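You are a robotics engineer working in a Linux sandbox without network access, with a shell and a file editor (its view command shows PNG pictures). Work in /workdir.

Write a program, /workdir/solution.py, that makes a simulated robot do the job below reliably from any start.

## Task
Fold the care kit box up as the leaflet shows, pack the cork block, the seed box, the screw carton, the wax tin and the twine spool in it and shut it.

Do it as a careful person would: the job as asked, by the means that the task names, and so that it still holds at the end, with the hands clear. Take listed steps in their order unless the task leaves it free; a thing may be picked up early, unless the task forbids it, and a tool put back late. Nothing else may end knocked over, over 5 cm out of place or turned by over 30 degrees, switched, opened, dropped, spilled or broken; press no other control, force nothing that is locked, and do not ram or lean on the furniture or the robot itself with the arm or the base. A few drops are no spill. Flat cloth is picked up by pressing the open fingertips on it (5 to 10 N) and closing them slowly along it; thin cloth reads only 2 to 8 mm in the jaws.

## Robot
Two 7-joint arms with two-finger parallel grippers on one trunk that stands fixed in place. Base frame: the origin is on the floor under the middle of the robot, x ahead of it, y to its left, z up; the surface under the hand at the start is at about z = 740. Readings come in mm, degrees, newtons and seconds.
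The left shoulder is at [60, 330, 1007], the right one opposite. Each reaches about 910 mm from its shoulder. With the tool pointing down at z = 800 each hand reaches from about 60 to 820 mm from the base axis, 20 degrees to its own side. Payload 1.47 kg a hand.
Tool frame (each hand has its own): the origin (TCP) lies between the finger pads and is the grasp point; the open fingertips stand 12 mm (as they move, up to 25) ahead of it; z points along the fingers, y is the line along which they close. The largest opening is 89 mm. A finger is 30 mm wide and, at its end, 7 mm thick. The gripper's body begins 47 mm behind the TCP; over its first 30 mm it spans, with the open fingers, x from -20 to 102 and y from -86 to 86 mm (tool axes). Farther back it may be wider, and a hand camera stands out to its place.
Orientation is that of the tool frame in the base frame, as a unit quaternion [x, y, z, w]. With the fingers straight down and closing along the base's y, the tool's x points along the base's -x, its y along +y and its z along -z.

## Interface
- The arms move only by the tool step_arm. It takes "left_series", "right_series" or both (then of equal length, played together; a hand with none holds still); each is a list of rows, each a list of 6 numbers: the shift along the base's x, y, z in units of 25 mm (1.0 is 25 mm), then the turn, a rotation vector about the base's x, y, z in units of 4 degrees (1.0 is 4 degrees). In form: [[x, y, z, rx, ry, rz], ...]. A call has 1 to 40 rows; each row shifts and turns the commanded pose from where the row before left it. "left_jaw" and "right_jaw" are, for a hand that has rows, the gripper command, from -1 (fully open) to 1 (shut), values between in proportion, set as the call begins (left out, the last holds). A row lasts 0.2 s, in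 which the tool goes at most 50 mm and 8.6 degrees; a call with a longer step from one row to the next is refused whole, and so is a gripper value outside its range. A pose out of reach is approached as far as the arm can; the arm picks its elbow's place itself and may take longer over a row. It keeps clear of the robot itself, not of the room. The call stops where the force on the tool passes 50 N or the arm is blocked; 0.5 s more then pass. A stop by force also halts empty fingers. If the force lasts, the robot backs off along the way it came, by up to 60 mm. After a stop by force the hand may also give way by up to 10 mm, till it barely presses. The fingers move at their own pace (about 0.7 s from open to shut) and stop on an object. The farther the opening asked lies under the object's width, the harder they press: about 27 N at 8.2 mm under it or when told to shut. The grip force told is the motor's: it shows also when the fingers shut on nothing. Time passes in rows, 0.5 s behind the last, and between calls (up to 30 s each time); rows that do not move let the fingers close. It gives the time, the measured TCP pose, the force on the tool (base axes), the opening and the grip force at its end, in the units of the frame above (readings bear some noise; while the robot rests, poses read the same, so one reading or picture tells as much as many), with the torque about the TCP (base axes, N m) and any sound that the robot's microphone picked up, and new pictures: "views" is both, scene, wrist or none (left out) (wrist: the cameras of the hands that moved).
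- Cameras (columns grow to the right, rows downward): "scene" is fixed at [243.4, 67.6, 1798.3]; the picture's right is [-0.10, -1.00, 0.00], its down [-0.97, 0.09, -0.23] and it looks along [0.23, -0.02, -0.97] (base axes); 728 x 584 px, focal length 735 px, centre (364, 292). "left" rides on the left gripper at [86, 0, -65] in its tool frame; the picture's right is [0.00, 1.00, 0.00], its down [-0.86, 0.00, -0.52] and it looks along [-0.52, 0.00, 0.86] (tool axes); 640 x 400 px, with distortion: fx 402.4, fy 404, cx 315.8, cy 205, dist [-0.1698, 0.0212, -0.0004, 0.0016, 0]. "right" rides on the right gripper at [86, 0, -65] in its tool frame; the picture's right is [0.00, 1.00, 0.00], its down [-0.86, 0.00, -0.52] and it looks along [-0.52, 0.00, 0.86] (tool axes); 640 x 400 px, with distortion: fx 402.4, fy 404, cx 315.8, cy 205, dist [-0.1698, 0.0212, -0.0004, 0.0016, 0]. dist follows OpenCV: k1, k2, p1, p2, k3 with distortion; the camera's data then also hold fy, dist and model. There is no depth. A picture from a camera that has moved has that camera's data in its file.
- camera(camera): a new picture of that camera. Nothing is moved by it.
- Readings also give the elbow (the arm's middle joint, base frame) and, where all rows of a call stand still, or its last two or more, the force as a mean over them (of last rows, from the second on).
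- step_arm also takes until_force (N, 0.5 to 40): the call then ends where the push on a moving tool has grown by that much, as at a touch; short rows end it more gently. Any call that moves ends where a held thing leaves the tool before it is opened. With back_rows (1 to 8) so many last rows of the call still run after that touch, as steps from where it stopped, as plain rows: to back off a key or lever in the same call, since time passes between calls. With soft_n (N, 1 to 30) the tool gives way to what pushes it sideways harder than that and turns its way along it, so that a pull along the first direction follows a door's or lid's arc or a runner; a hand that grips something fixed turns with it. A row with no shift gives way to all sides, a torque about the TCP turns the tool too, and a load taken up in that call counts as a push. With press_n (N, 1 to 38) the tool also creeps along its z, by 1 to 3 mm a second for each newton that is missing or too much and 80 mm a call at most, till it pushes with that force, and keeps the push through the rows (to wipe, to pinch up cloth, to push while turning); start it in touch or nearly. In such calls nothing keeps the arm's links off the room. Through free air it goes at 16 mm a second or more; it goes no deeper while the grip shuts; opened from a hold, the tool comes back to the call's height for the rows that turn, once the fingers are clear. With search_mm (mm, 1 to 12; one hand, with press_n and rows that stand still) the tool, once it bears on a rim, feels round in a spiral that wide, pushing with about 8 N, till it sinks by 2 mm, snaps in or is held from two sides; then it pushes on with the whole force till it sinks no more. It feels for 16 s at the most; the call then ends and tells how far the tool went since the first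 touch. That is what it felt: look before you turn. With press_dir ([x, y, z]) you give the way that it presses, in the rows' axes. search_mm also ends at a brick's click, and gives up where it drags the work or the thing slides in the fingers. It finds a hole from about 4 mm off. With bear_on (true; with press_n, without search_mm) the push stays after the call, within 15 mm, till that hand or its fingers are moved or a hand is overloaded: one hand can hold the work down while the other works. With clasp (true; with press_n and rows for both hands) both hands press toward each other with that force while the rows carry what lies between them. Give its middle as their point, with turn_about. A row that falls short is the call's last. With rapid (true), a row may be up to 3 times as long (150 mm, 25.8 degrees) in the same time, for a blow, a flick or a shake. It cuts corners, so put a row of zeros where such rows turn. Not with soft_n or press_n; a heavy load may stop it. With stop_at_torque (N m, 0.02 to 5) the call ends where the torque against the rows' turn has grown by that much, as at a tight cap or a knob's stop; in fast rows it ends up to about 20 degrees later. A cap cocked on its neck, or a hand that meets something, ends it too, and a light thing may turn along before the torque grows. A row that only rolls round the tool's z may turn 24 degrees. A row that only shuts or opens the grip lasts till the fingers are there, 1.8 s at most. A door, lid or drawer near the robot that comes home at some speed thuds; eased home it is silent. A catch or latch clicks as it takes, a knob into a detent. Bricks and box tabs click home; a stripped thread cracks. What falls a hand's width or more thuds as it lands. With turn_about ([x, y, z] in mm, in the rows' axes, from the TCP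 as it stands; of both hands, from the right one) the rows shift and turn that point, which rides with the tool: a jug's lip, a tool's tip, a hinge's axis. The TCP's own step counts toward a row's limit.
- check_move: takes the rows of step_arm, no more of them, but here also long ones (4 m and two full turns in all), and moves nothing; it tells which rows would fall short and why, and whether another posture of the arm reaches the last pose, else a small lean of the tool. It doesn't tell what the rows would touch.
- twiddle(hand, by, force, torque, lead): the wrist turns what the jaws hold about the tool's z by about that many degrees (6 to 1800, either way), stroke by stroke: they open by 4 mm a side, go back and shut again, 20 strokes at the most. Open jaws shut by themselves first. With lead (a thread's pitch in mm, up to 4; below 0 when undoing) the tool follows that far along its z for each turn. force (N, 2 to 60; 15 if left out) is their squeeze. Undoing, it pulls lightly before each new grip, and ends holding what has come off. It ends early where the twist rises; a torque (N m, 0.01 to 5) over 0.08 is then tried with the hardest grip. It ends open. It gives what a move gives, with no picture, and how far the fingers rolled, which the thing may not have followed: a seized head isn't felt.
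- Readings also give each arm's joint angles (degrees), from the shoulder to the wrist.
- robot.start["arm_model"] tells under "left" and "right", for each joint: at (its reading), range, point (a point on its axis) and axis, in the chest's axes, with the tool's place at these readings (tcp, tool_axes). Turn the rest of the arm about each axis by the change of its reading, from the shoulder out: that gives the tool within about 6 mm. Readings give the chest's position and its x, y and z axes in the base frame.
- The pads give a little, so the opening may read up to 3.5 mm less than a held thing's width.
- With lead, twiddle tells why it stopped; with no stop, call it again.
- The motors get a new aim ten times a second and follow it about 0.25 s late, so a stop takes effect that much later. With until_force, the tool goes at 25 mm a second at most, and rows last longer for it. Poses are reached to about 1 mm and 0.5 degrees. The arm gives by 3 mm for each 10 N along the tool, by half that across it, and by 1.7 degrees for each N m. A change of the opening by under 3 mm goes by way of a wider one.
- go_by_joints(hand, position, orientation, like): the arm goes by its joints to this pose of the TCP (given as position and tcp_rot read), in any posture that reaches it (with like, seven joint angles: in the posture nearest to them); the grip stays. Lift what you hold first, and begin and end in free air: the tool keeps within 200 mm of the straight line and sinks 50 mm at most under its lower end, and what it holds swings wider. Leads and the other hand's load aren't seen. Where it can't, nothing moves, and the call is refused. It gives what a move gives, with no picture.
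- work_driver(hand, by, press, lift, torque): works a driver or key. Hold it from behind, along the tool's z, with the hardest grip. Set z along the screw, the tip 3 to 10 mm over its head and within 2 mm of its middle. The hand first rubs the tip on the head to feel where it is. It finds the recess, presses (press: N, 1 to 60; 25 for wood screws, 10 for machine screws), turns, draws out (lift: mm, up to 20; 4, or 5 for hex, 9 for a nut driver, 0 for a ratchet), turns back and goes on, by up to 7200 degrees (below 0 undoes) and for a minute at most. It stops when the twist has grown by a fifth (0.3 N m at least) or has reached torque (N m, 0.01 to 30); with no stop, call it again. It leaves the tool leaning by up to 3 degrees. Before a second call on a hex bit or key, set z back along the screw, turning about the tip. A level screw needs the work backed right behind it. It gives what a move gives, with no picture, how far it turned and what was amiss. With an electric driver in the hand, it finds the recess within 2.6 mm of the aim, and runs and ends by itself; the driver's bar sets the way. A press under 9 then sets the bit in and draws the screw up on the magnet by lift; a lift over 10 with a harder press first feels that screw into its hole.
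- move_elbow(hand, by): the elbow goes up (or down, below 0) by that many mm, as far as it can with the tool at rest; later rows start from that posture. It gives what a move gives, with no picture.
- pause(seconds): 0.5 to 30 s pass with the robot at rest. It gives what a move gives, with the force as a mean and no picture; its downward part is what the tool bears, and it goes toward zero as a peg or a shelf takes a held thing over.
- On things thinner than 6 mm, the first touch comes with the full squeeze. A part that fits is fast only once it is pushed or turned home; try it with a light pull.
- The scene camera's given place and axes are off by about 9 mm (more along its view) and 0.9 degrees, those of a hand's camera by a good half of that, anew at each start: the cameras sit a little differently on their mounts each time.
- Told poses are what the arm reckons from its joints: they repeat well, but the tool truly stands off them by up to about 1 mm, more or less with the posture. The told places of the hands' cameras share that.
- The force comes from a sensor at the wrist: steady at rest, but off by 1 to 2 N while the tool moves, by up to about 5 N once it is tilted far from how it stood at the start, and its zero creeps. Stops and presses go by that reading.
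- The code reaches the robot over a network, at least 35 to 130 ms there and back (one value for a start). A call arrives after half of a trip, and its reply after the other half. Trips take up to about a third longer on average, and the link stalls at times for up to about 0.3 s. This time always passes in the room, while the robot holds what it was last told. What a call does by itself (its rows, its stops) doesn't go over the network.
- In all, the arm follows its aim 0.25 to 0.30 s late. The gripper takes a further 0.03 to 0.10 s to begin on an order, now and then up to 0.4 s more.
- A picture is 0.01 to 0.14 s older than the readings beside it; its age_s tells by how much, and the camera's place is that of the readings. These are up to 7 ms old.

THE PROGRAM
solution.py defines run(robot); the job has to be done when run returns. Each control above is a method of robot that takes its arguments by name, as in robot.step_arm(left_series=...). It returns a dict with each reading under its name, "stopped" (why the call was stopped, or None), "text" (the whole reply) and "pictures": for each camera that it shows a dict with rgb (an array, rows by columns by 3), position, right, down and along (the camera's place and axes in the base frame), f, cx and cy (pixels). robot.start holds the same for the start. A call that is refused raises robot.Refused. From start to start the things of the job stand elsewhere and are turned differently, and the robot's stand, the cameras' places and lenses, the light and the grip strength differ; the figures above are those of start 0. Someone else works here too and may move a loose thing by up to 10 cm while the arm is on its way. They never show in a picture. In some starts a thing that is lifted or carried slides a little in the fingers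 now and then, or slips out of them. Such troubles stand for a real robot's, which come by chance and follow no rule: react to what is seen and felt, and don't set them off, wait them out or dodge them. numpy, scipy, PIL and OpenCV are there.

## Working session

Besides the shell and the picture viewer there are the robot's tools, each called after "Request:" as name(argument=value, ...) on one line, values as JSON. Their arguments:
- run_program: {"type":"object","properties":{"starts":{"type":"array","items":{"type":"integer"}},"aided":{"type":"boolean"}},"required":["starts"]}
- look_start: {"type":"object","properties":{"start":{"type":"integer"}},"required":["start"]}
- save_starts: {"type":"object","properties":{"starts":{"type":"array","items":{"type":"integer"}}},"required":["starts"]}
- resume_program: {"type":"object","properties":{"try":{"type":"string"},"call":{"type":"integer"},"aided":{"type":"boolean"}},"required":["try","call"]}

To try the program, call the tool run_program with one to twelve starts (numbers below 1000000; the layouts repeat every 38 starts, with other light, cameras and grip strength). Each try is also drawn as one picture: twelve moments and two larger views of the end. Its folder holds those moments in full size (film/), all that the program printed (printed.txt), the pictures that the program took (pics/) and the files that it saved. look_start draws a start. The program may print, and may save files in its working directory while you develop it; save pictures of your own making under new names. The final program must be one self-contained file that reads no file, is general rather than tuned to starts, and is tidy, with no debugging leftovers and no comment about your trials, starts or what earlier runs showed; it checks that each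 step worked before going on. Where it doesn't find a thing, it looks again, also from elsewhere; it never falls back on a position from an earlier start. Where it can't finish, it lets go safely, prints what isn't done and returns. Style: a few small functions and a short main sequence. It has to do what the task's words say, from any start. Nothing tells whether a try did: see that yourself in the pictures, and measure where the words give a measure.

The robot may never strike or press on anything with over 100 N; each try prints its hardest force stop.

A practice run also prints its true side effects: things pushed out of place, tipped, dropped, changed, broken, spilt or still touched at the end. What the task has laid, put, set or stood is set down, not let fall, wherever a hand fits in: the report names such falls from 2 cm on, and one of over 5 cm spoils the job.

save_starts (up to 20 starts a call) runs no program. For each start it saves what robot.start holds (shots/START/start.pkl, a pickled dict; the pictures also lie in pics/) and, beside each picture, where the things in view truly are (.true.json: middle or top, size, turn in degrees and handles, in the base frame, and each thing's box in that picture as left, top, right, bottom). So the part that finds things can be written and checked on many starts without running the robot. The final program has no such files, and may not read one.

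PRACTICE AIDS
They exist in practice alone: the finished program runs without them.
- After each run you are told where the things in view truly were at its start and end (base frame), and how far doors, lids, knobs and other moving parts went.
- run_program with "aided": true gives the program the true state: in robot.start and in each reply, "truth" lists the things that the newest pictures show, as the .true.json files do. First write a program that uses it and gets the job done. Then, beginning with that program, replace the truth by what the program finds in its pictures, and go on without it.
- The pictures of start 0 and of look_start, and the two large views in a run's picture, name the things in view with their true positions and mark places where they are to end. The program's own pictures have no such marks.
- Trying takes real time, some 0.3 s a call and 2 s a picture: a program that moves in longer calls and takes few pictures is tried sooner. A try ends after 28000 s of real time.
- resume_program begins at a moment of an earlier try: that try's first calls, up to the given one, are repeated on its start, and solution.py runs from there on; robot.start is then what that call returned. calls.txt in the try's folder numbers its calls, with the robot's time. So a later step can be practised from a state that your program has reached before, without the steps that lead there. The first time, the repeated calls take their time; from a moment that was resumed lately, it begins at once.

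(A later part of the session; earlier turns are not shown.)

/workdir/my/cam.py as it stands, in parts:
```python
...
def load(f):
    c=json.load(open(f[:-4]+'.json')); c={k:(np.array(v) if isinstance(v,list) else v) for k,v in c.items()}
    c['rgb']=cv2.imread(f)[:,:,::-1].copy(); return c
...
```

```bash
cd /workdir; cat src/g_goods.py src/h_pack.py src/i_shut.py
```

```text
# ---------------------------------------------------------------- the goods

# Ranges of warmth, greenness and lightness, counted from those of the table's wood.
ORANGE = (0.11, -0.02, -0.3), (0.6, 0.12, 9)
BROWN = (0.2, -0.09, -9), (0.9, 0.12, 9)
RED = (0.1, -0.6, -9), (0.9, -0.09, 0)
SCARLET = (0.1, -0.7, -9), (1.3, -0.14, 9)
GREEN = (-1.0, 0.12, -9), (-0.1, 0.9, 9)
BLUE = (-3, -0.2, -9), (-0.65, 0.12, 9)
YELLOW = (-0.02, 0.14, -0.5), (3, 1.0, 9)
TAN = (0.03, -0.025, -0.5), (0.36, 0.12, 9)
CREAM = (-0.06, 0.02, 0.25), (0.24, 0.12, 9)
SILVER = (-0.9, -0.1, -0.15), (-0.15, 0.1, 9)
# A brown top stands out from card only by its warmth, and the hand may shade it.
TOP_SHIFTS = (0, 0, 0), (0.045, 0, 0), (0.095, 0, 0), (0.08, 0, -0.45)
CLEARLY = 0.78        # a likeness that leaves no doubt
BOARD = 12.0
LABEL = 0.85          # of the tin's width
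CIRCLE = np.array([heading(angle) for angle in range(0, 360, 15)])
SQUARE = np.array([(1, 1, 0), (-1, 1, 0), (-1, -1, 0), (1, -1, 0)])


class Shape:
    """A way in which a good may lie: its size, and the colours of its top and its sides.

    One that rolls lies on its round side, which then counts as its top.
    """

    def __init__(self, size, top, sides=(), rolls=False):
        self.top, self.sides, self.rolls = top, sides, rolls
        self.length, self.width, self.height = size
        self.round = self.length == self.width
        self.rim = (CIRCLE if self.round else SQUARE) * size / 2
        if rolls:
            self.ends = np.array([(CIRCLE[:, (0, 2, 1)] + (0, end, 1)) * size / 2 for end in (1, -1)])
        elif sides:
            self.ends = np.array([self.rim + self.height * UP, self.rim])
        else:
            self.ends = np.array([LABEL * self.rim + self.height * UP] * 2)


class Good:
    """A thing to pack: its place in the box and its shapes, the upright one first.

    It keeps where it was seen (frame), where the hand last had it (touched), where the fingers didn't get round it
    (balked) and how often it has been drawn aside.
    """

    def __init__(self, name, slot, *shapes):
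        self.name, self.slot, self.shapes = name, slot, shapes
        self.frame, self.shape, self.floor, self.quality = None, shapes[0], BOARD, 0.0
        self.touched, self.balked, self.draws = None, None, 0

    def has_balked(self):
        return bool(self.balked) and self.frame.is_near(self.balked, 5, 360)

    def forget(self):
        self.frame, self.quality = None, 0.0


GOODS = [("cork block", (-22, -57), Shape((60, 34, 22), [ORANGE], [BROWN, RED]),
          Shape((60, 34, 22), [SCARLET], [SCARLET]), Shape((60, 22, 34), [SCARLET], [SCARLET, BROWN])),
         ("seed box", (-22, 1), Shape((58, 36, 20), [GREEN], [GREEN]), Shape((58, 20, 36), [GREEN], [GREEN])),
         ("screw carton", (-24, 58), Shape((50, 32, 26), [BLUE], [BLUE]), Shape((50, 26, 32), [BLUE], [BLUE])),
         ("wax tin", (38, -12), Shape((46, 46, 22), [YELLOW]),
          Shape((46, 46, 22), [SILVER], [SILVER]), Shape((46, 22, 46), [SILVER], rolls=True)),
         ("twine spool", (40, 55), Shape((38, 38, 30), [TAN, CREAM], [GREEN]), Shape((36, 25, 37), [GREEN], rolls=True))]


def painted(tints, colours, clipped=False):
    """Where the picture has one of these colours, allowing for what the camera has clipped off the red."""
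    mask = np.zeros(tints.shape[:2], np.uint8)
    for low, high in colours:
        lost = clipped * np.clip(np.maximum(low[0] - tints[..., 0], 2 * (tints[..., 1] - high[1])) + 0.01, 0, 0.3)
        whole = tints + lost[..., None] * (1, -0.5, 0)
        mask |= ((whole > low) & (whole < high)).all(-1)
    return cv2.morphologyEx(mask, cv2.MORPH_CLOSE, np.ones((7, 7)))


def likeness(view, shape, top, sides, frame, floor):
    """How well the shape, standing in this frame, covers its colours in the picture (1 at best)."""
    near, far = sorted(frame.point(shape.ends + floor * UP), key=lambda end: np.linalg.norm(end.mean(0) - view.position))
    face, body = view.pixels(near), view.pixels(np.vstack([near, far]))
    halo = body.mean(0) + 1.3 * (body - body.mean(0))
    low = np.clip(halo.min(0), 0, top.shape[::-1]).astype(int)
    high = np.clip(halo.max(0) + 1, 0, top.shape[::-1]).astype(int)
    if (high - low).min() < 2:
        return 0.0
    zone = np.zeros((high - low)[::-1], np.uint8)
    hulls = [cv2.convexHull(np.round(16 * (points - low)).astype(np.int32)) for points in (halo, body, face)]
    for label, hull in zip((1, 3, 1) if shape.rolls else (1, 2, 3), hulls):
        cv2.fillConvexPoly(zone, hull, label, shift=4)
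    top, sides = (mask[low[1]:high[1], low[0]:high[0]] for mask in (top, sides))
    score = float(top[zone == 3].sum()) + float(sides[zone == 2].sum()) - float((top | sides)[zone == 1].sum())
    areas = [cv2.contourArea(hull) / 16 ** 2 for hull in hulls]
    cut_off = max(0, areas[0] - np.count_nonzero(zone))
    return (score - cut_off) / (areas[1] - shape.rolls * areas[2])


def climb(score, frame):
    """Shift and turn the frame, in ever smaller steps, while that raises its score."""
    best = score(frame)
    for step in (8, 4, 2, 1, 0.5):
        moves = step * np.vstack([np.diag([1, 1, 2]), -np.diag([1, 1, 2])])
        while True:
            frames = [Frame(frame.x + dx, frame.y + dy, frame.yaw + spin) for dx, dy, spin in moves]
            scores = [score(other) for other in frames]
            if max(scores) <= best:
                break
            best, frame = max(scores), frames[np.argmax(scores)]
    return best, frame


def floor_under(job, view, place):
    """The height of what a thing at this place stands on: the box's base, the grey board or the table."""
    u, v, _ = job.box.local(place.origin)
    if abs(u) < 70 and abs(v) < 100:
        return CARD
    tints = tint(view.colours(place.point([40 * CIRCLE + BOARD * UP]))) - job.ground.wood[view.hand]
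    grey = (tints[..., 0] < -0.17) & (tints[..., 2] < 0.2)
    return BOARD if grey.sum() > 0.35 * np.isfinite(tints[..., 0]).sum() else 0.0


def fits(job, view, shape, top, sides, area):
    """Quality, frame and floor of the shape, fitted to each of the likeliest patches of its top's colour."""
    cells = grid(*(np.arange(low, high, 4) for low, high in area), BOARD + shape.height)
    pixels = np.clip(view.pixels(cells), -50, 5000).astype(np.float32)
    seen = cv2.remap(top.astype(np.float32), pixels, None, cv2.INTER_LINEAR)
    blobs = cv2.GaussianBlur(seen, (0, 0), 2.5) - cv2.GaussianBlur(seen, (0, 0), 7)
    peaks = np.argwhere((blobs == cv2.dilate(blobs, np.ones((9, 9)))) & (blobs > 0.15))
    for i, j in sorted(peaks, key=lambda peak: -blobs[tuple(peak)])[:4]:
        floor = floor_under(job, view, Frame(*cells[i, j, :2]))
        for yaw in (0,) if shape.round else (0, 60, 120):
            start = Frame(*cells[i, j, :2], yaw)
            yield *climb(lambda frame: likeness(view, shape, top, sides, frame, floor), start), floor


def spot(job, view, good):
    """Find the good in a picture, upright anywhere or fallen near where the hand last had it; keep the best sight."""
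    colours = cv2.GaussianBlur(view.rgb, (0, 0), 1)
    tints, clipped = tint(colours) - job.ground.wood[view.hand], colours[..., 0] > 247
    packed = [other.frame for other in job.goods.values() if other.touched and other.frame and other is not good]
    table = np.array([(job.ground.edge - 30, 820), (-440, 560)])
    guesses = [(good.shapes[0], shift, table) for shift in TOP_SHIFTS]
    if good.touched:
        area = np.clip(good.touched.origin[:2, None] + (-130, 130), table[:, :1], table[:, 1:])
        guesses[1:1] = [(shape, TOP_SHIFTS[0], area) for shape in good.shapes[1:]]
    for shape, shift, area in guesses:
        if any(shift) and good.quality > CLEARLY:
            break
        top, sides = painted(tints - shift, shape.top, clipped), painted(tints, shape.sides)
        for quality, frame, floor in fits(job, view, shape, top, sides, area):
            is_new = not any(frame.is_near(other, 24, 360) for other in packed)
            if is_new and quality > max(good.quality, 0.7 if any(shift) else 0.57):
                good.frame, good.shape, good.floor, good.quality = frame, shape, floor, quality


# ---------------------------------------------------------------- packing

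CARRY = 58
ROOF = 40             # a good must be lower than this for the lid to shut
TIGHT = 9             # of the room that the fingers like to have, they can do without this much
THINNEST = 16         # of the goods, should one have fallen on its side
OVERLOOK = [(430, 150, 180), (440, 270, -160), (450, -100, 180), (520, 100, -90), (520, 100, 90)]


def look_for(job, good):
    """Look where the hand last had the good, over the board and elsewhere, noting the other goods on the way."""
    last = [good.touched] if good.touched else []
    places = [(at.x, at.y, bearing(at.origin - SHOULDER["left"]) - 140) for at in last] + OVERLOOK
    for k, (x, y, azimuth) in enumerate(places):
        if good.quality > CLEARLY and (k > 1 or all(other.frame for other in job.goods.values())):
            break
        job.rig.move(job.rig.swing("left", *ROOM.tips((x, y, 230), down(azimuth)), clear=LOOK), gap=89)
        view = job.rig.look("left")
        for other in job.goods.values():
            if other.quality <= CLEARLY:
                spot(job, view, other)
    require(good.frame, "the %s is not to be seen" % good.name)


def neighbours(job, good):
    """Points on the outlines of the other goods and of the box's walls."""
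    outlines = [other.frame.point(share * other.shape.rim + (1 - share) * np.roll(other.shape.rim, 1, 0))
                for other in job.goods.values() if other.frame and other is not good for share in (0.25, 0.5, 0.75, 1)]
    return np.vstack(outlines + [job.box.point(WALLS)])


def crowding(shape, centre, tool, around):
    """How far the things around reach into the room that a good and the fingers beside it like to have."""
    x, y, _ = np.abs((around - centre) @ tool).T
    return max(np.minimum(HALF_FINGER + TIGHT - x, shape.width / 2 + 19 + TIGHT - y).max(),
               np.minimum(shape.length / 2 - x, shape.width / 2 - y).max())


def grasp_axes(job, good):
    """Tool axes that grip the good's width, with fingers and camera clear of what stands around."""
    centre, around = good.frame.origin, neighbours(job, good)
    arm = bearing(centre - SHOULDER["left"])

    def option(azimuth):
        rolled = np.clip(wrap(azimuth - arm), -168, 168)
        tool = down(arm + rolled)
        camera = centre + 115 * tool[:, 0]
        u, v, _ = job.box.local(camera)
        near = 5 * max(0, crowding(good.shape, centre, tool, around) - 3) + 5 * max(0, min(u - 50, 150 - abs(v)))
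        return near + 2 * max(0, camera[0] - 660) + abs(wrap(azimuth - arm - rolled)) + abs(rolled + 125) / 20, tool

    azimuths = range(0, 360, 10) if good.shape.round else (good.frame.yaw, good.frame.yaw + 180)
    return min(map(option, azimuths), key=lambda pair: pair[0])[1]


def above(good, tool, height):
    return ROOM.tips((good.frame.x, good.frame.y, height), tool)


def require_held(job, good):
    good.touched = Frame(*job.rig.tips("left")[:2])
    require(job.rig.gap("left") > THINNEST, "the %s is not in the hand" % good.name)


def aim(job, good):
    """Look at the good from close above, following it if it has been moved; give the tool axes to grip it with."""
    rig = job.rig
    for height in (100, 100, 140, 180):
        if not good.frame:
            look_for(job, good)
        expected, aimed = good.frame.origin, grasp_axes(job, good)
        rig.move(rig.swing("left", *above(good, aimed, LOOK), clear=LOOK), gap=89)
        rig.move({"left": [above(good, aimed, height)]})
        good.forget()
        spot(job, rig.look("left"), good)
        if good.frame and np.linalg.norm(good.frame.origin - expected) < 25:
            tool = grasp_axes(job, good)
            if tool[:, 0] @ aimed[:, 0] > 0.8:
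                return tool
    raise Trouble("the %s doesn't show from close by" % good.name)


def draw_clear(job, good, tool):
    """Draw the good, under the shut fingertips, away from what leaves the fingers no room; a tall one keels over."""
    rig, centre, around = job.rig, good.frame.origin, neighbours(job, good)

    def cost(shift):
        tight = sum(max(0, crowding(good.shape, centre + part * shift, tool, around)) for part in (0.3, 0.6, 1, 1, 1))
        way = -abs(shift @ tool[:, 1]) if good.shape.height > ROOF else np.linalg.norm(shift) / 10
        return tight + way + 4 * max(0, job.ground.edge + 50 - (centre + shift)[0])

    shift = min(np.vstack([length * CIRCLE for length in (8, 13, 19, 26, 36)]), key=cost)
    if good.has_balked():
        shift *= 1.6
    if good.floor == CARD:
        u = job.box.local(centre)[0]
        job.go("right", [(u, -121, TRAVEL), (u, -121, 25)], gap=0)
    touch = centre + 4 * unit(shift) - TABLE * UP
    rig.move({"left": [ROOM.tips(touch + TRAVEL * UP, tool)]}, gap=0)
    rig.attempt({"left": [ROOM.tips(touch + (good.floor + 8) * UP, tool)]}, mm=3, until_force=3)
    require(rig.tips("left")[2] > TABLE + good.floor + 12, "the %s is not where it was seen" % good.name)
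    good.touched = good.balked = good.frame
    good.draws += 1
    rig.press("left", 6, -UP, [STILL] * 3 + [row(shift / 7)] * 8)


def pick(job, good, tool, gap):
    rig = job.rig
    rig.move({"left": [above(good, tool, CARRY)]}, gap=gap)
    rig.attempt({"left": [above(good, tool, good.floor + 2)]}, mm=5, until_force=6)
    if rig.tips("left")[2] > TABLE + good.floor + good.shape.height - 6:
        good.balked = good.frame
        raise Trouble("the fingers don't get round the " + good.name)
    rig.grip("left", 0)
    require_held(job, good)
    carry(job, good, {"left": [above(good, tool, CARRY)]}, mm=15)


def carry(job, good, path, mm=25):
    stopped = job.rig.attempt(path, mm=mm)
    require_held(job, good)
    require(not stopped, stopped)


def route(job, good):
    """Two stops on the way to the box's left wall that keep the good from passing over the others."""
    start, end = job.box.local(good.frame.origin), np.array([good.slot[0], 110, 0])
    around = job.box.local(neighbours(job, good)[:-len(WALLS)])

    def cost(stops):
        way = np.vstack([np.linspace(a, b, 10) for a, b in zip([start, *stops], [*stops, end])])
        nearest = np.linalg.norm(way[:, None] - around, axis=2).min(1, initial=np.inf)
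        return np.linalg.norm(np.diff(way, axis=0), axis=1) @ (1 + np.maximum(0, 35 - nearest[1:]))

    free = [(u, v, 0) for u in range(-40, 201, 30) for v in range(160, 461, 30) if v > 145 + 0.7 * u]
    return min(((first, (u, 160, 0)) for first in free for u in (-40, -10, 20)), key=cost)


def put(job, good):
    """Carry the good low over the box's wall and set it down in its place, or else take it back."""
    rig, (u, v) = job.rig, good.slot
    home, stops = rig.pose("left"), [job.box.tips(stop + CARRY * UP, BACKWARD) for stop in route(job, good)]
    carry(job, good, {"left": [rig.shifted("left", position) for position, _ in stops]})
    carry(job, good, rig.swing("left", *stops[-1]))
    rig.raise_elbow("left")
    carry(job, good, {"left": [job.box.tips((u, across, CARRY), BACKWARD) for across in (110, v)]})
    rig.attempt({"left": [job.box.tips((u, v, 1), BACKWARD)]}, mm=4, until_force=5)
    require_held(job, good)
    if rig.tips("left")[2] > TABLE + 20:
        carry(job, good, rig.swing("left", *home, clear=CARRY))
        raise Trouble("the %s doesn't go down in the box" % good.name)
    rig.grip("left", rig.gap("left") + 8)


def confirm_packed(job, good):
    """Look at the good's place; a good that doesn't show clearly there is where the hand has felt it settle."""
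    place = Frame(*job.box.point((*good.slot, 0))[:2], job.box.yaw)
    job.rise("left")
    job.go("left", [(*good.slot, 100)], BACKWARD, gap=89)
    good.forget()
    spot(job, job.rig.look("left"), good)
    if good.quality <= CLEARLY:
        good.frame = place
    require(good.frame.is_near(place, 12, 360), "the %s doesn't stay in its place" % good.name)
    good.quality = 1.0


def confirm_tray(job):
    """Look at the box with the right hand while the left stands out of the light, then make way."""
    rig = job.rig
    rig.move({"left": [rig.lifted("left", LOOK), rig.shifted("left", job.box.tips((-20, 190, LOOK), BACKWARD)[0])]})
    job.confirm("right", 20, -130)
    rig.move(job.hover("right", 20, -280))


def pack(job, name):
    """Pack a good, first drawing it clear if need be; one that has fallen in and can't be taken up again stays in."""
    good = job.goods[name]
    confirm_tray(job)
    try:
        tool = aim(job, good)
        tight = crowding(good.shape, good.frame.origin, tool, neighbours(job, good))
        is_low, is_in = good.shape.height < ROOF, good.floor == CARD
        if is_low and tight < TIGHT and not good.has_balked():
            pick(job, good, tool, gap=good.shape.width + 17 - np.clip(tight, 1, TIGHT))
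            put(job, good)
            confirm_packed(job, good)
        elif not (is_low and is_in) or good.draws < 4 and job.box.local(good.frame.origin)[1] > 30:
            draw_clear(job, good, tool)
            raise Trouble("the %s can't be gripped where it lies" % good.name)
    except Trouble:
        good.forget()
        raise


# ---------------------------------------------------------------- shutting the lid

def lid_finger(job, angle, along=57, lean=0):
    """The right hand's pose with its fingertips on the lid, folded by this angle."""
    return job.box.nose(on_lid(angle, along), turn(ACROSS, lean) @ FORWARD)


def front_fingers(job, point, lean):
    """The left hand's pose with its open fingers' edge at this point by the front wall."""
    return job.box.nose(point, turn(ACROSS, -lean) @ BACKWARD, ahead=tip_ahead(89))


def brace_front_wall(job):
    """Stand the open left fingers before the front wall, so that the box can't slide."""
    job.rig.move(job.rig.swing("left", *front_fingers(job, (-112, 60, 184), 20), clear=LOOK), gap=89)
    job.rig.move({"left": [front_fingers(job, (u, 0, w), 20) for u, w in ((-97, 94), (-82, 29), (-75.8, 29))]})


def swing_lid_over(job):
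    """Push the lid from behind: first the back wall comes upright, then the lid comes over."""
    def poses(*points):
        return [job.box.nose((u, 0, w), FORWARD) for u, w in points]

    job.rig.move({"right": [job.box.tips((150, -170, 210), FORWARD)] + poses((250, 190), (228, 140), (225, 85))}, gap=0)
    job.rig.move({"right": poses((195, 95), (150, 122), (110, 130), (70, 125))
                  + [lid_finger(job, 25, 70), lid_finger(job, 45), lid_finger(job, 58, lean=4),
                     lid_finger(job, 70, lean=8)]}, mm=10)


def tuck_flap(job):
    """Bend the flap's tip in behind the front wall while the lid comes down."""
    def flap_tip(angle):
        return front_fingers(job, on_lid(70, LID) + FLAP * slant(160.5 + angle) - (1.5, 0, 5.3), 8)

    rig = job.rig
    rig.move({"left": [front_fingers(job, (-92, 0, 35), 20), front_fingers(job, (-90, 0, 62), 8), flap_tip(64)]}, mm=10)
    rig.move({"left": [flap_tip(angle) for angle in (75, 88, 102)]}, mm=4, rest=1)
    rig.move({"right": [lid_finger(job, 76, lean=8)], "left": [front_fingers(job, (-63, 0, 48.5), 8)]}, mm=2)
    rig.move({"right": [lid_finger(job, 83, lean=6)]}, mm=3)
    require(rig.force("right")[2] < 12, "the flap doesn't go in")
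    rig.move({"left": [front_fingers(job, (-95, 0, 55), 20)]}, mm=8)


def press_lid_home(job):
    rig = job.rig
    rig.move({"right": [lid_finger(job, 89)]}, mm=3)
    rig.attempt({"right": [lid_finger(job, 96)]}, mm=1, until_force=7)
    rig.call("pause", seconds=8)
    rig.move({"right": [lid_finger(job, 85)]}, mm=3)
    job.rise("left", "right", height=LOOK)


def is_shut(job):
    """Whether the lid hides the goods and lies level, as it can only with its wings and its flap inside."""
    job.rig.move(job.rig.swing("left", *front_fingers(job, (-60, 220, 184), 0)) | job.hover("right", 0, -125))
    view = job.rig.look("right")
    face = tint(view.colours(job.box.point([[(u, v, 45) for u in range(-45, 60, 3)] for v in range(-88, -40, 3)])))
    face = face[np.isfinite(face).all(-1)]
    is_plain = np.mean(np.abs(face - np.median(face, 0)).max(-1) < 0.15) > 0.6
    spots = [(96.3, away) for away in range(90, 135, 4)]
    return is_plain and fold_angle(view, job.box, on_lid(90, 0), UP, -ALONG, spots, least=60, sign=-1) > 84


def shut_lid(job):
    confirm_tray(job)
    brace_front_wall(job)
    swing_lid_over(job)
    tuck_flap(job)
    press_lid_home(job)
    require(is_shut(job), "the lid doesn't stay shut")


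# ---------------------------------------------------------------- the whole job

def let_go(job):
    """Set down what a hand carries, open the fingers a little and lift both hands clear, the pinning one last."""
    rig = job.rig
    pinning = next(iter(rig.bearing), "left")
    for hand in (OTHER[pinning], pinning):
        position, tool = rig.pose(hand)
        if hand not in rig.bearing and rig.now[hand + "_grip_force"] > 5 and rig.gap(hand) > 1.2:
            if rig.gap(hand) > THINNEST:
                rig.attempt({hand: [(position + UP * (TABLE - rig.tips(hand)[2]), tool)]}, mm=4, until_force=5)
            rig.grip(hand, rig.gap(hand) + 12)
        for _ in range(3):
            if not rig.attempt({hand: [rig.lifted(hand, LOOK + 50)]}, mm=20):
                break


def insist(job, placing, step, tries=8):
    """Do a step with the box in the place that it needs; where it fails, let go and try again."""
    for tries_left in reversed(range(tries)):
        try:
            if placing is not job.placing or job.is_moved():
                placing(job)
                job.placing, job.station = placing, job.box
            return step(job)
        except (Trouble, job.rig.robot.Refused):
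            let_go(job)
            if not tries_left:
                raise


STEPS = [("finding the flat box", None, survey),
         ("placing the flat box", place_blank, true_cameras),
         ("folding the right side", place_blank, partial(fold_side, hand="right")),
         ("folding the left side", place_blank, partial(fold_side, hand="left")),
         ("folding the left ears", place_blank, partial(fold_ears, hand="left")),
         ("folding the right ears", place_blank, partial(fold_ears, hand="right")),
         ("creasing the front wall", place_blank, crease_front_wall),
         ("locking the front wall", place_blank, lock_front_wall),
         ("folding the right wing", place_for_lid, partial(fold_wing, hand="right")),
         ("folding the flap", place_for_lid, fold_flap),
         ("folding the left wing", place_for_lid, partial(fold_wing, hand="left")),
         ("raising the back wall", place_for_lid, raise_back_wall),
         *[("packing the " + name, place_for_packing, partial(pack, name=name)) for name, *_ in GOODS],
         ("shutting the lid", place_for_packing, shut_lid)]


def run(robot):
    job = Job(robot)
    for k, (_, placing, step) in enumerate(STEPS):
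        try:
            insist(job, placing, step)
        except (Trouble, robot.Refused) as trouble:
            print("Stopped: %s. Not done: %s." % (trouble, "; ".join(name for name, *_ in STEPS[k:])))
            return
    print("The box is folded, packed and shut.")
```

```bash
cd /workdir; ls runs | awk -F_ '$1>=47' | tr '\n' ' '; echo; cat my/build.sh; cat my/hook.py; cat my/x_lid.py; cat my/dr.sh; cat my/gs.py; nproc
```

```text
047_start12 047_start16 047_start4 047_start7 048_start12 048_start3 048_start4 048_start7 049_start0 049_start1 049_start2 049_start3 050_start1 051_start1 052_start0 052_start1 052_start3 052_start5 053_start0 053_start11 053_start17 053_start8 054_start11 055_start11 056_start11 057_start10 057_start13 057_start14 057_start19 057_start23 057_start24 057_start6 057_start9 058_start12 058_start13 058_start15 058_start18 058_start23 058_start4 058_start7 058_start9 059_start7 060_start7 061_start13 061_start20 061_start21 061_start22 061_start25 061_start26 061_start27 061_start7 062_start1 062_start10 062_start14 062_start2 062_start3 062_start5 062_start6 062_start9 063_start16 064_start11 064_start12 064_start15 064_start16 064_start18 064_start19 064_start4 064_start8 065_start0 065_start17 065_start23 065_start24 065_start41 065_start45 065_start49 065_start54 066_start54 067_start1 067_start13 067_start20 067_start26 067_start27 067_start43 067_start55 067_start92 
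#!/bin/bash
# usage: build.sh "dict(...)" (dev) or build.sh (final)
cd /workdir; cat src/*.py > solution.py
if [ -n "$1" ]; then echo "DEV = $1" >> solution.py; cat my/hook.py >> solution.py; [ -n "$2" ] && cat $2 >> solution.py; fi
python3 -m pyflakes solution.py 2>/dev/null; python3 -c "exec(open('/workdir/solution.py').read().replace('open(\"log.txt\"','open(\"/tmp/log.txt\"').replace('open(\"pics.jsonl\"','open(\"/tmp/pics.jsonl\"'))"; wc -l solution.py


# ======== dev hook (never in the final program)
import pickle as _pk, time as _tm, sys as _sys, traceback as _tb, json as _js
_LOG = open("log.txt", "a", buffering=1)
_D = dict(n=0, job=None, truth={}, t=0)
np.set_printoptions(precision=1, suppress=True, linewidth=200)
def _log(*a): print(*a, file=_LOG)
def _where():
    f = _sys._getframe(1); names = []
    while f:
        n = f.f_code.co_name
        if f.f_globals is globals() and n[0] not in "_<" and n not in ("call", "play", "attempt", "move", "go", "run", "insist"): names.append(n)
        f = f.f_back
    return "<".join(names[:3])
def _true_box():
    t = _D["truth"].get("care kit box")
    return t and Frame(t["centre"][0], t["centre"][1], wrap(t["yaw"] + 90))
class _Proxy:
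    def __init__(s, robot): s._r = robot; s.start = robot.start; s.Refused = robot.Refused; s._take(robot.start)
    def _take(s, r):
        t = r.get("truth")
        _D["t"] = r.get("t") or _D["t"]
        if t:
            now = {x["name"].replace("care kit box ", ""): x for x in (t["things"] if isinstance(t, dict) else t)}
            _D["truth"].update(now); _D["fresh"] = now
    def __getattr__(s, name):
        def _f(**kw):
            _D["n"] += 1
            try: r = getattr(s._r, name)(**kw)
            except Exception as e:
                _log(_D["n"], _where(), "REFUSED", e); raise
            s._take(r); job = _D["job"]; B = job.box if job and job.box else ROOM
            if name == "camera":
                fr = _D.get("fresh", {}); T = _true_box()
                _log(_D["n"], _where(), "PIC", kw["camera"], T and "box %.1f %.1f %.1f" % (T.x, T.y, T.yaw),
                     " ".join("%s=%.0f" % ("".join(w[0] for w in k.split()), v["now"]) for k, v in fr.items() if "now" in v and abs(v["now"]) > .6))
                _js.dump(dict(n=_D["n"], where=_where(), hand=kw["camera"], truth=_D["truth"], fresh=list(fr), box=[B.x, B.y, B.yaw],
                              pose=[job.rig.now[kw["camera"] + k] for k in ("_position", "_tcp_rot", "_finger_gap")] if kw["camera"] != "scene" else None,
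                              other=[job.rig.now[OTHER[kw["camera"]] + k] for k in ("_position", "_tcp_rot", "_finger_gap")] if kw["camera"] != "scene" else None), _PICS)
                _PICS.write("\n"); _PICS.flush()
                return r
            out = []
            for h in SIDE:
                if h + "_series" in kw or kw.get("hand") == h or name == "pause" or (job and h in job.rig.bearing and r["stopped"]):
                    R = Rotation.from_quat(r[h + "_tcp_rot"]).as_matrix()
                    out.append("%s %s F%s g%.1f" % (h[0].upper(), B.local(np.array(r[h + "_position"]) + TIP * R[:, 2]), np.array(r[h + "_contact_force"]) @ B.axes, r[h + "_finger_gap"]) + (" j3=%.0f" % r[h + "_joint angles"][2] if abs(r[h + "_joint angles"][2]) > 55 else ""))
            notes = [l[:200] for l in r["text"].split("\n") if any(w in l for w in ("reach", "short", "heard", "stopp")) and name != "move_elbow"]
            _log(_D["n"], "t%.0f" % r["t"], _where(), *out, *(["!!"] + notes if notes else []))
            return r
        return _f
_PICS = open("pics.jsonl", "a")
_recognise = Job.recognise
def _rec(self, view):
    old = self.box; ok = _recognise(self, view); T = _true_box()
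    if T and "care kit box" in _D.get("fresh", {}):
        e = np.r_[T.local(self.box.origin)[:2], wrap(self.box.yaw - T.yaw)]
        _log("   recognise", ok, "err", e, "agree %.2f" % agreement([view], self.edges(view.hand), self.box), "was off", np.r_[T.local(old.origin)[:2], wrap(old.yaw - T.yaw)])
        if DEV.get("box") and (not ok or np.abs(e).max() > DEV["box"]):
            self.box = T; _log("   TRUTH USED"); return True
    else: _log("   recognise", ok, "%.1f %.1f %.1f" % (self.box.x, self.box.y, self.box.yaw), "agree %.2f" % agreement([view], self.edges(view.hand), self.box))
    return ok
Job.recognise = _rec
_spot = spot
def spot(job, view, good):
    q = good.quality; _spot(job, view, good); ok = good.quality > q; t = _D.get("fresh", {}).get(good.name)
    if t:
        e = ok and np.array([good.frame.x - t["centre"][0], good.frame.y - t["centre"][1], 0 if good.shape.round else wrap(good.frame.yaw - t["yaw"], 180)])
        _log("   spot", good.name, ok, "q%.2f" % good.quality, "err", e, "floor", good.floor, "shape", good.shapes.index(good.shape), "true", t["centre"], t.get("tilt"))
    else: _log("   spot", good.name, ok, "q%.2f" % good.quality, good.frame and good.frame.origin, good.floor)
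_fold_angle = fold_angle
def fold_angle(*a, **k):
    r = _fold_angle(*a, **k); _log("   angle", r); return r
_shows = shows
def shows(view, edges, frame, within=3):
    r = _shows(view, edges, frame, within); o, s = trace(view, edges, frame, within + 1); _log("   shows", r, "%d/%d" % (np.sum(np.abs(np.nan_to_num(o, nan=99)) < within), len(o))); return r
_let_go = let_go
def let_go(job):
    _log("TROUBLE", repr(_sys.exc_info()[1])[:300], "<".join(f.name for f in _tb.extract_tb(_sys.exc_info()[2])[::-1] if f.name not in ("require", "insist")))
    _let_go(job)
_insist = insist
def insist(job, placing, step):
    _D["job"] = job; k = [s[2] for s in STEPS].index(step)
    if DEV.get("resume"):
        if k < DEV["resume"][1]: return
        if k == DEV["resume"][1]:
            st = _pk.load(open("/workdir/runs/%s/state%d.pkl" % tuple(DEV["resume"]), "rb"))
            job.rig.mounts, job.flat, job.box, job.station, _D["n"] = st["mounts"], st["flat"], Frame(*st["box"]), Frame(*st["station"]), st["n"]
            job.placing = globals().get(st["placing"])
            job.ground = Ground.__new__(Ground); job.ground.__dict__.update(st["ground"])
            for name, (f, floor, q) in st["goods"].items():
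                G = job.goods[name]; G.frame, G.floor, G.quality = f and Frame(*f), floor, q
    if k > DEV.get("until", 99): return
    if job.ground:
        xyz = lambda f: f and (f.x, f.y, f.yaw)
        _pk.dump(dict(mounts=job.rig.mounts, flat=job.flat, box=xyz(job.box), station=xyz(job.station), placing=job.placing and job.placing.__name__, ground=job.ground.__dict__, n=_D["n"],
                      goods={n: (xyz(G.frame), G.floor, G.quality) for n, G in job.goods.items()}), open("state%d.pkl" % k, "wb"))
    _log("==== step", k, STEPS[k][0], "after call", _D["n"], "t", _D["t"], _tm.strftime("%H:%M:%S"))
    _insist(job, placing, step, DEV.get("tries", 4))
_run = run
def run(robot):
    _run(_Proxy(robot))


# dev: the first shutting goes wrong
_DONE = set()
_plh, _tuck = press_lid_home, tuck_flap
def _kind(job): return int(abs(job.rig.robot.start["right_position"][0]) * 10) % 2
def press_lid_home(job):
    if _DONE: return _plh(job)
    _DONE.add(1); _log("DROPPED lid lid early -> ")
    job.rise("left", "right", height=LOOK)
def tuck_flap(job):
    if _DONE or _kind(job): return _tuck(job)
    _DONE.add(1); _log("DROPPED lid lid notuck -> ")
    rig = job.rig
    rig.move({"right": [lid_finger(job, 76, lean=8)]}, mm=2)
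    rig.move({"right": [lid_finger(job, 83, lean=6)]}, mm=3)
    require(rig.force("right")[2] < 12, "the flap doesn't go in")
#!/bin/bash
# troubles of a run: dr.sh RUN
for d in runs/$1_start*; do echo "## ${d#runs/}"; grep -E "TROUBLE|DROPPED|GAVE|==== step|^   angle" $d/log.txt | awk '/==== step 12/{p=1} (p&&!/==== step 1[2-6]/)||/TROUBLE/' | sed -E "s/TROUBLE Trouble\(.(the )?//; s/.\) ([a-z_]*)[a-z_<]*$/ (\1)/; s/==== step 17.* after call ([0-9]+).*/SHUT@\1/; s/DROPPED ([a-z]+) [a-z]+ ([a-z]+) .*->/|\1 \2/; s/: the force on the tool passed.*//; s/can't be gripped where it lies \(pack\)/DRAG/; s/(cork block|seed box|screw carton|wax tin|twine spool) //; s/ +/ /g" | grep -v "on purpose" | cut -c1-90 | tr '\n' ';' | sed 's/;|/\n/g'; echo; done
"goods in start pictures"
import sys; sys.path.insert(0,'/workdir/my')
from off import *
import cv2,types
def setup(g,n):
    s=pickle.load(open(f'/workdir/shots/{n}/start.pkl','rb')); T=true_things(n)
    v=g['View'](s['pictures']['left'],'left',np.zeros(6))
    v.hide_fingers(np.array(s['left_position']),g['Rotation'].from_quat(s['left_tcp_rot']).as_matrix(),89)
    t=T['care kit box']; B=g['Frame'](t['centre'][0],t['centre'][1],g['wrap'](t['yaw']+90))
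    b=T.get('goods board') or next(true_things(m)['goods board'] for m in STARTS if m%38==n%38 and 'goods board' in true_things(m)); F=g['Frame'](b['centre'][0],b['centre'][1],b['yaw']); a,c=b['size'][0]/2+25,b['size'][1]/2+25
    ring=np.array([(x,sg*c,0) for x in np.linspace(-a,a,30) for sg in(-1,1)]+[(sg*a,y,0) for y in np.linspace(-c,c,20) for sg in(-1,1)])
    P=F.point(ring); u,w,_=B.local(P).T; P=P[(np.abs(u-62)>240)|(np.abs(w)>155)]
    col=v.colours(P[None])[0]; col=col[np.isfinite(col).all(1)]; tt=g['tint'](col); tt=tt[tt[:,0]>np.median(tt[:,0])-.12]
    wood=np.median(tt,0)
    job=types.SimpleNamespace(box=g['Frame'](480,-400),ground=types.SimpleNamespace(wood={'left':wood},edge=290),goods={d[0]:g['Good'](*d) for d in g['GOODS']})
    return v,T,job
def visible(g,v,t,good):
    sh=good.shapes[0]; F=g['Frame'](t['centre'][0],t['centre'][1],t['yaw'])
    return np.isfinite(v.colours(F.point((sh.ends*[1.15,1.15,1]+12*g['UP'])))).all()
STARTS=sorted(int(d) for d in os.listdir('/workdir/shots') if d.isdigit())
def one(n):
    g={}; exec(source(),g); v,T,job=setup(g,n); out=[]
    for name,good in job.goods.items():
        t=T.get(name)
        if not t or not visible(g,v,t,good): out.append(None); continue
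        g['spot'](job,v,good)
        e=np.hypot(good.frame.x-t['centre'][0],good.frame.y-t['centre'][1]) if good.frame else np.nan
        F=good.frame if e<15 else g['Frame'](t['centre'][0],t['centre'][1],t['yaw']); sh=good.shapes[0]
        pts=np.array([k*sh.rim for k in (.2,.4,.6,.7)])+(12+sh.height)*g['UP']
        col=v.colours(F.point(pts)).reshape(-1,3); col=np.nanmedian(col,0)
        out.append((good.quality,e,col,g['tint'](col)-job.ground.wood['left']))
    return n,job.ground.wood['left'],out
if __name__=='__main__':
    from multiprocessing import Pool
    R=Pool(2).map(one,STARTS); pickle.dump(R,open('/tmp/gs.pkl','wb'))
    W=np.array([r[1] for r in R]); print('wood',np.percentile(W*100,(0,5,50,95,100),axis=0).round())
    for k,name in enumerate('cork seed screw tin spool'.split()):
        A=[(r[0],r[1],*r[2][k]) for r in R if r[2][k]]
        q=np.array([a[2] for a in A]); print(name,len(A),'q',np.percentile(q*100,(0,2,5,10,50)).round(),'tint',np.percentile([a[5]*100 for a in A],(0,5,50,95,100),axis=0).round().T.tolist())
        for a in A:
            if a[2]<.75 or not a[3]<12: print('   ',a[0],'wood',(a[1]*100).round(),'q%.2f err %.0f'%a[2:4],a[4].round(),(a[5]*100).round())
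2
```

```bash
cd /workdir; python3 - <<'E'
import pickle,numpy as np
R=pickle.load(open('/tmp/gs.pkl','rb'))
for key,name in ((lambda r:r[1][0],'warm'),(lambda r:r[1][2],'light'),(lambda r:r[1][1],'green')):
    S=sorted(R,key=key)
    print(name,[(r[0],r[0]%38,(r[1]*100).round().astype(int).tolist()) for r in S[:5]])
    print('    ',[(r[0],r[0]%38,(r[1]*100).round().astype(int).tolist()) for r in S[-5:]])
E
my/build.sh "dict(tries=8)"
```

```text
warm [(14, 14, [23, 3, 478]), (26, 26, [32, 1, 489]), (167, 15, [32, 1, 486]), (173, 21, [34, 4, 458]), (118, 4, [35, 2, 493])]
     [(20, 20, [61, 3, 476]), (7, 7, [63, 5, 487]), (243, 15, [65, 2, 484]), (125, 11, [67, 2, 489]), (79, 3, [72, 0, 492])]
light [(90, 14, [52, 2, 446]), (173, 21, [34, 4, 458]), (176, 24, [51, 2, 460]), (171, 19, [45, 4, 461]), (127, 13, [56, 2, 462])]
     [(11, 11, [52, 3, 498]), (133, 19, [56, 3, 498]), (25, 25, [45, 4, 502]), (15, 15, [42, 3, 505]), (92, 16, [50, 4, 510])]
green [(10, 10, [49, -2, 477]), (172, 20, [39, -1, 493]), (235, 7, [44, -1, 474]), (0, 0, [42, 0, 473]), (19, 19, [38, 0, 474])]
     [(195, 5, [57, 5, 471]), (76, 0, [56, 5, 465]), (8, 8, [44, 5, 489]), (231, 3, [58, 6, 492]), (132, 18, [57, 6, 478])]
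1594 solution.py
```

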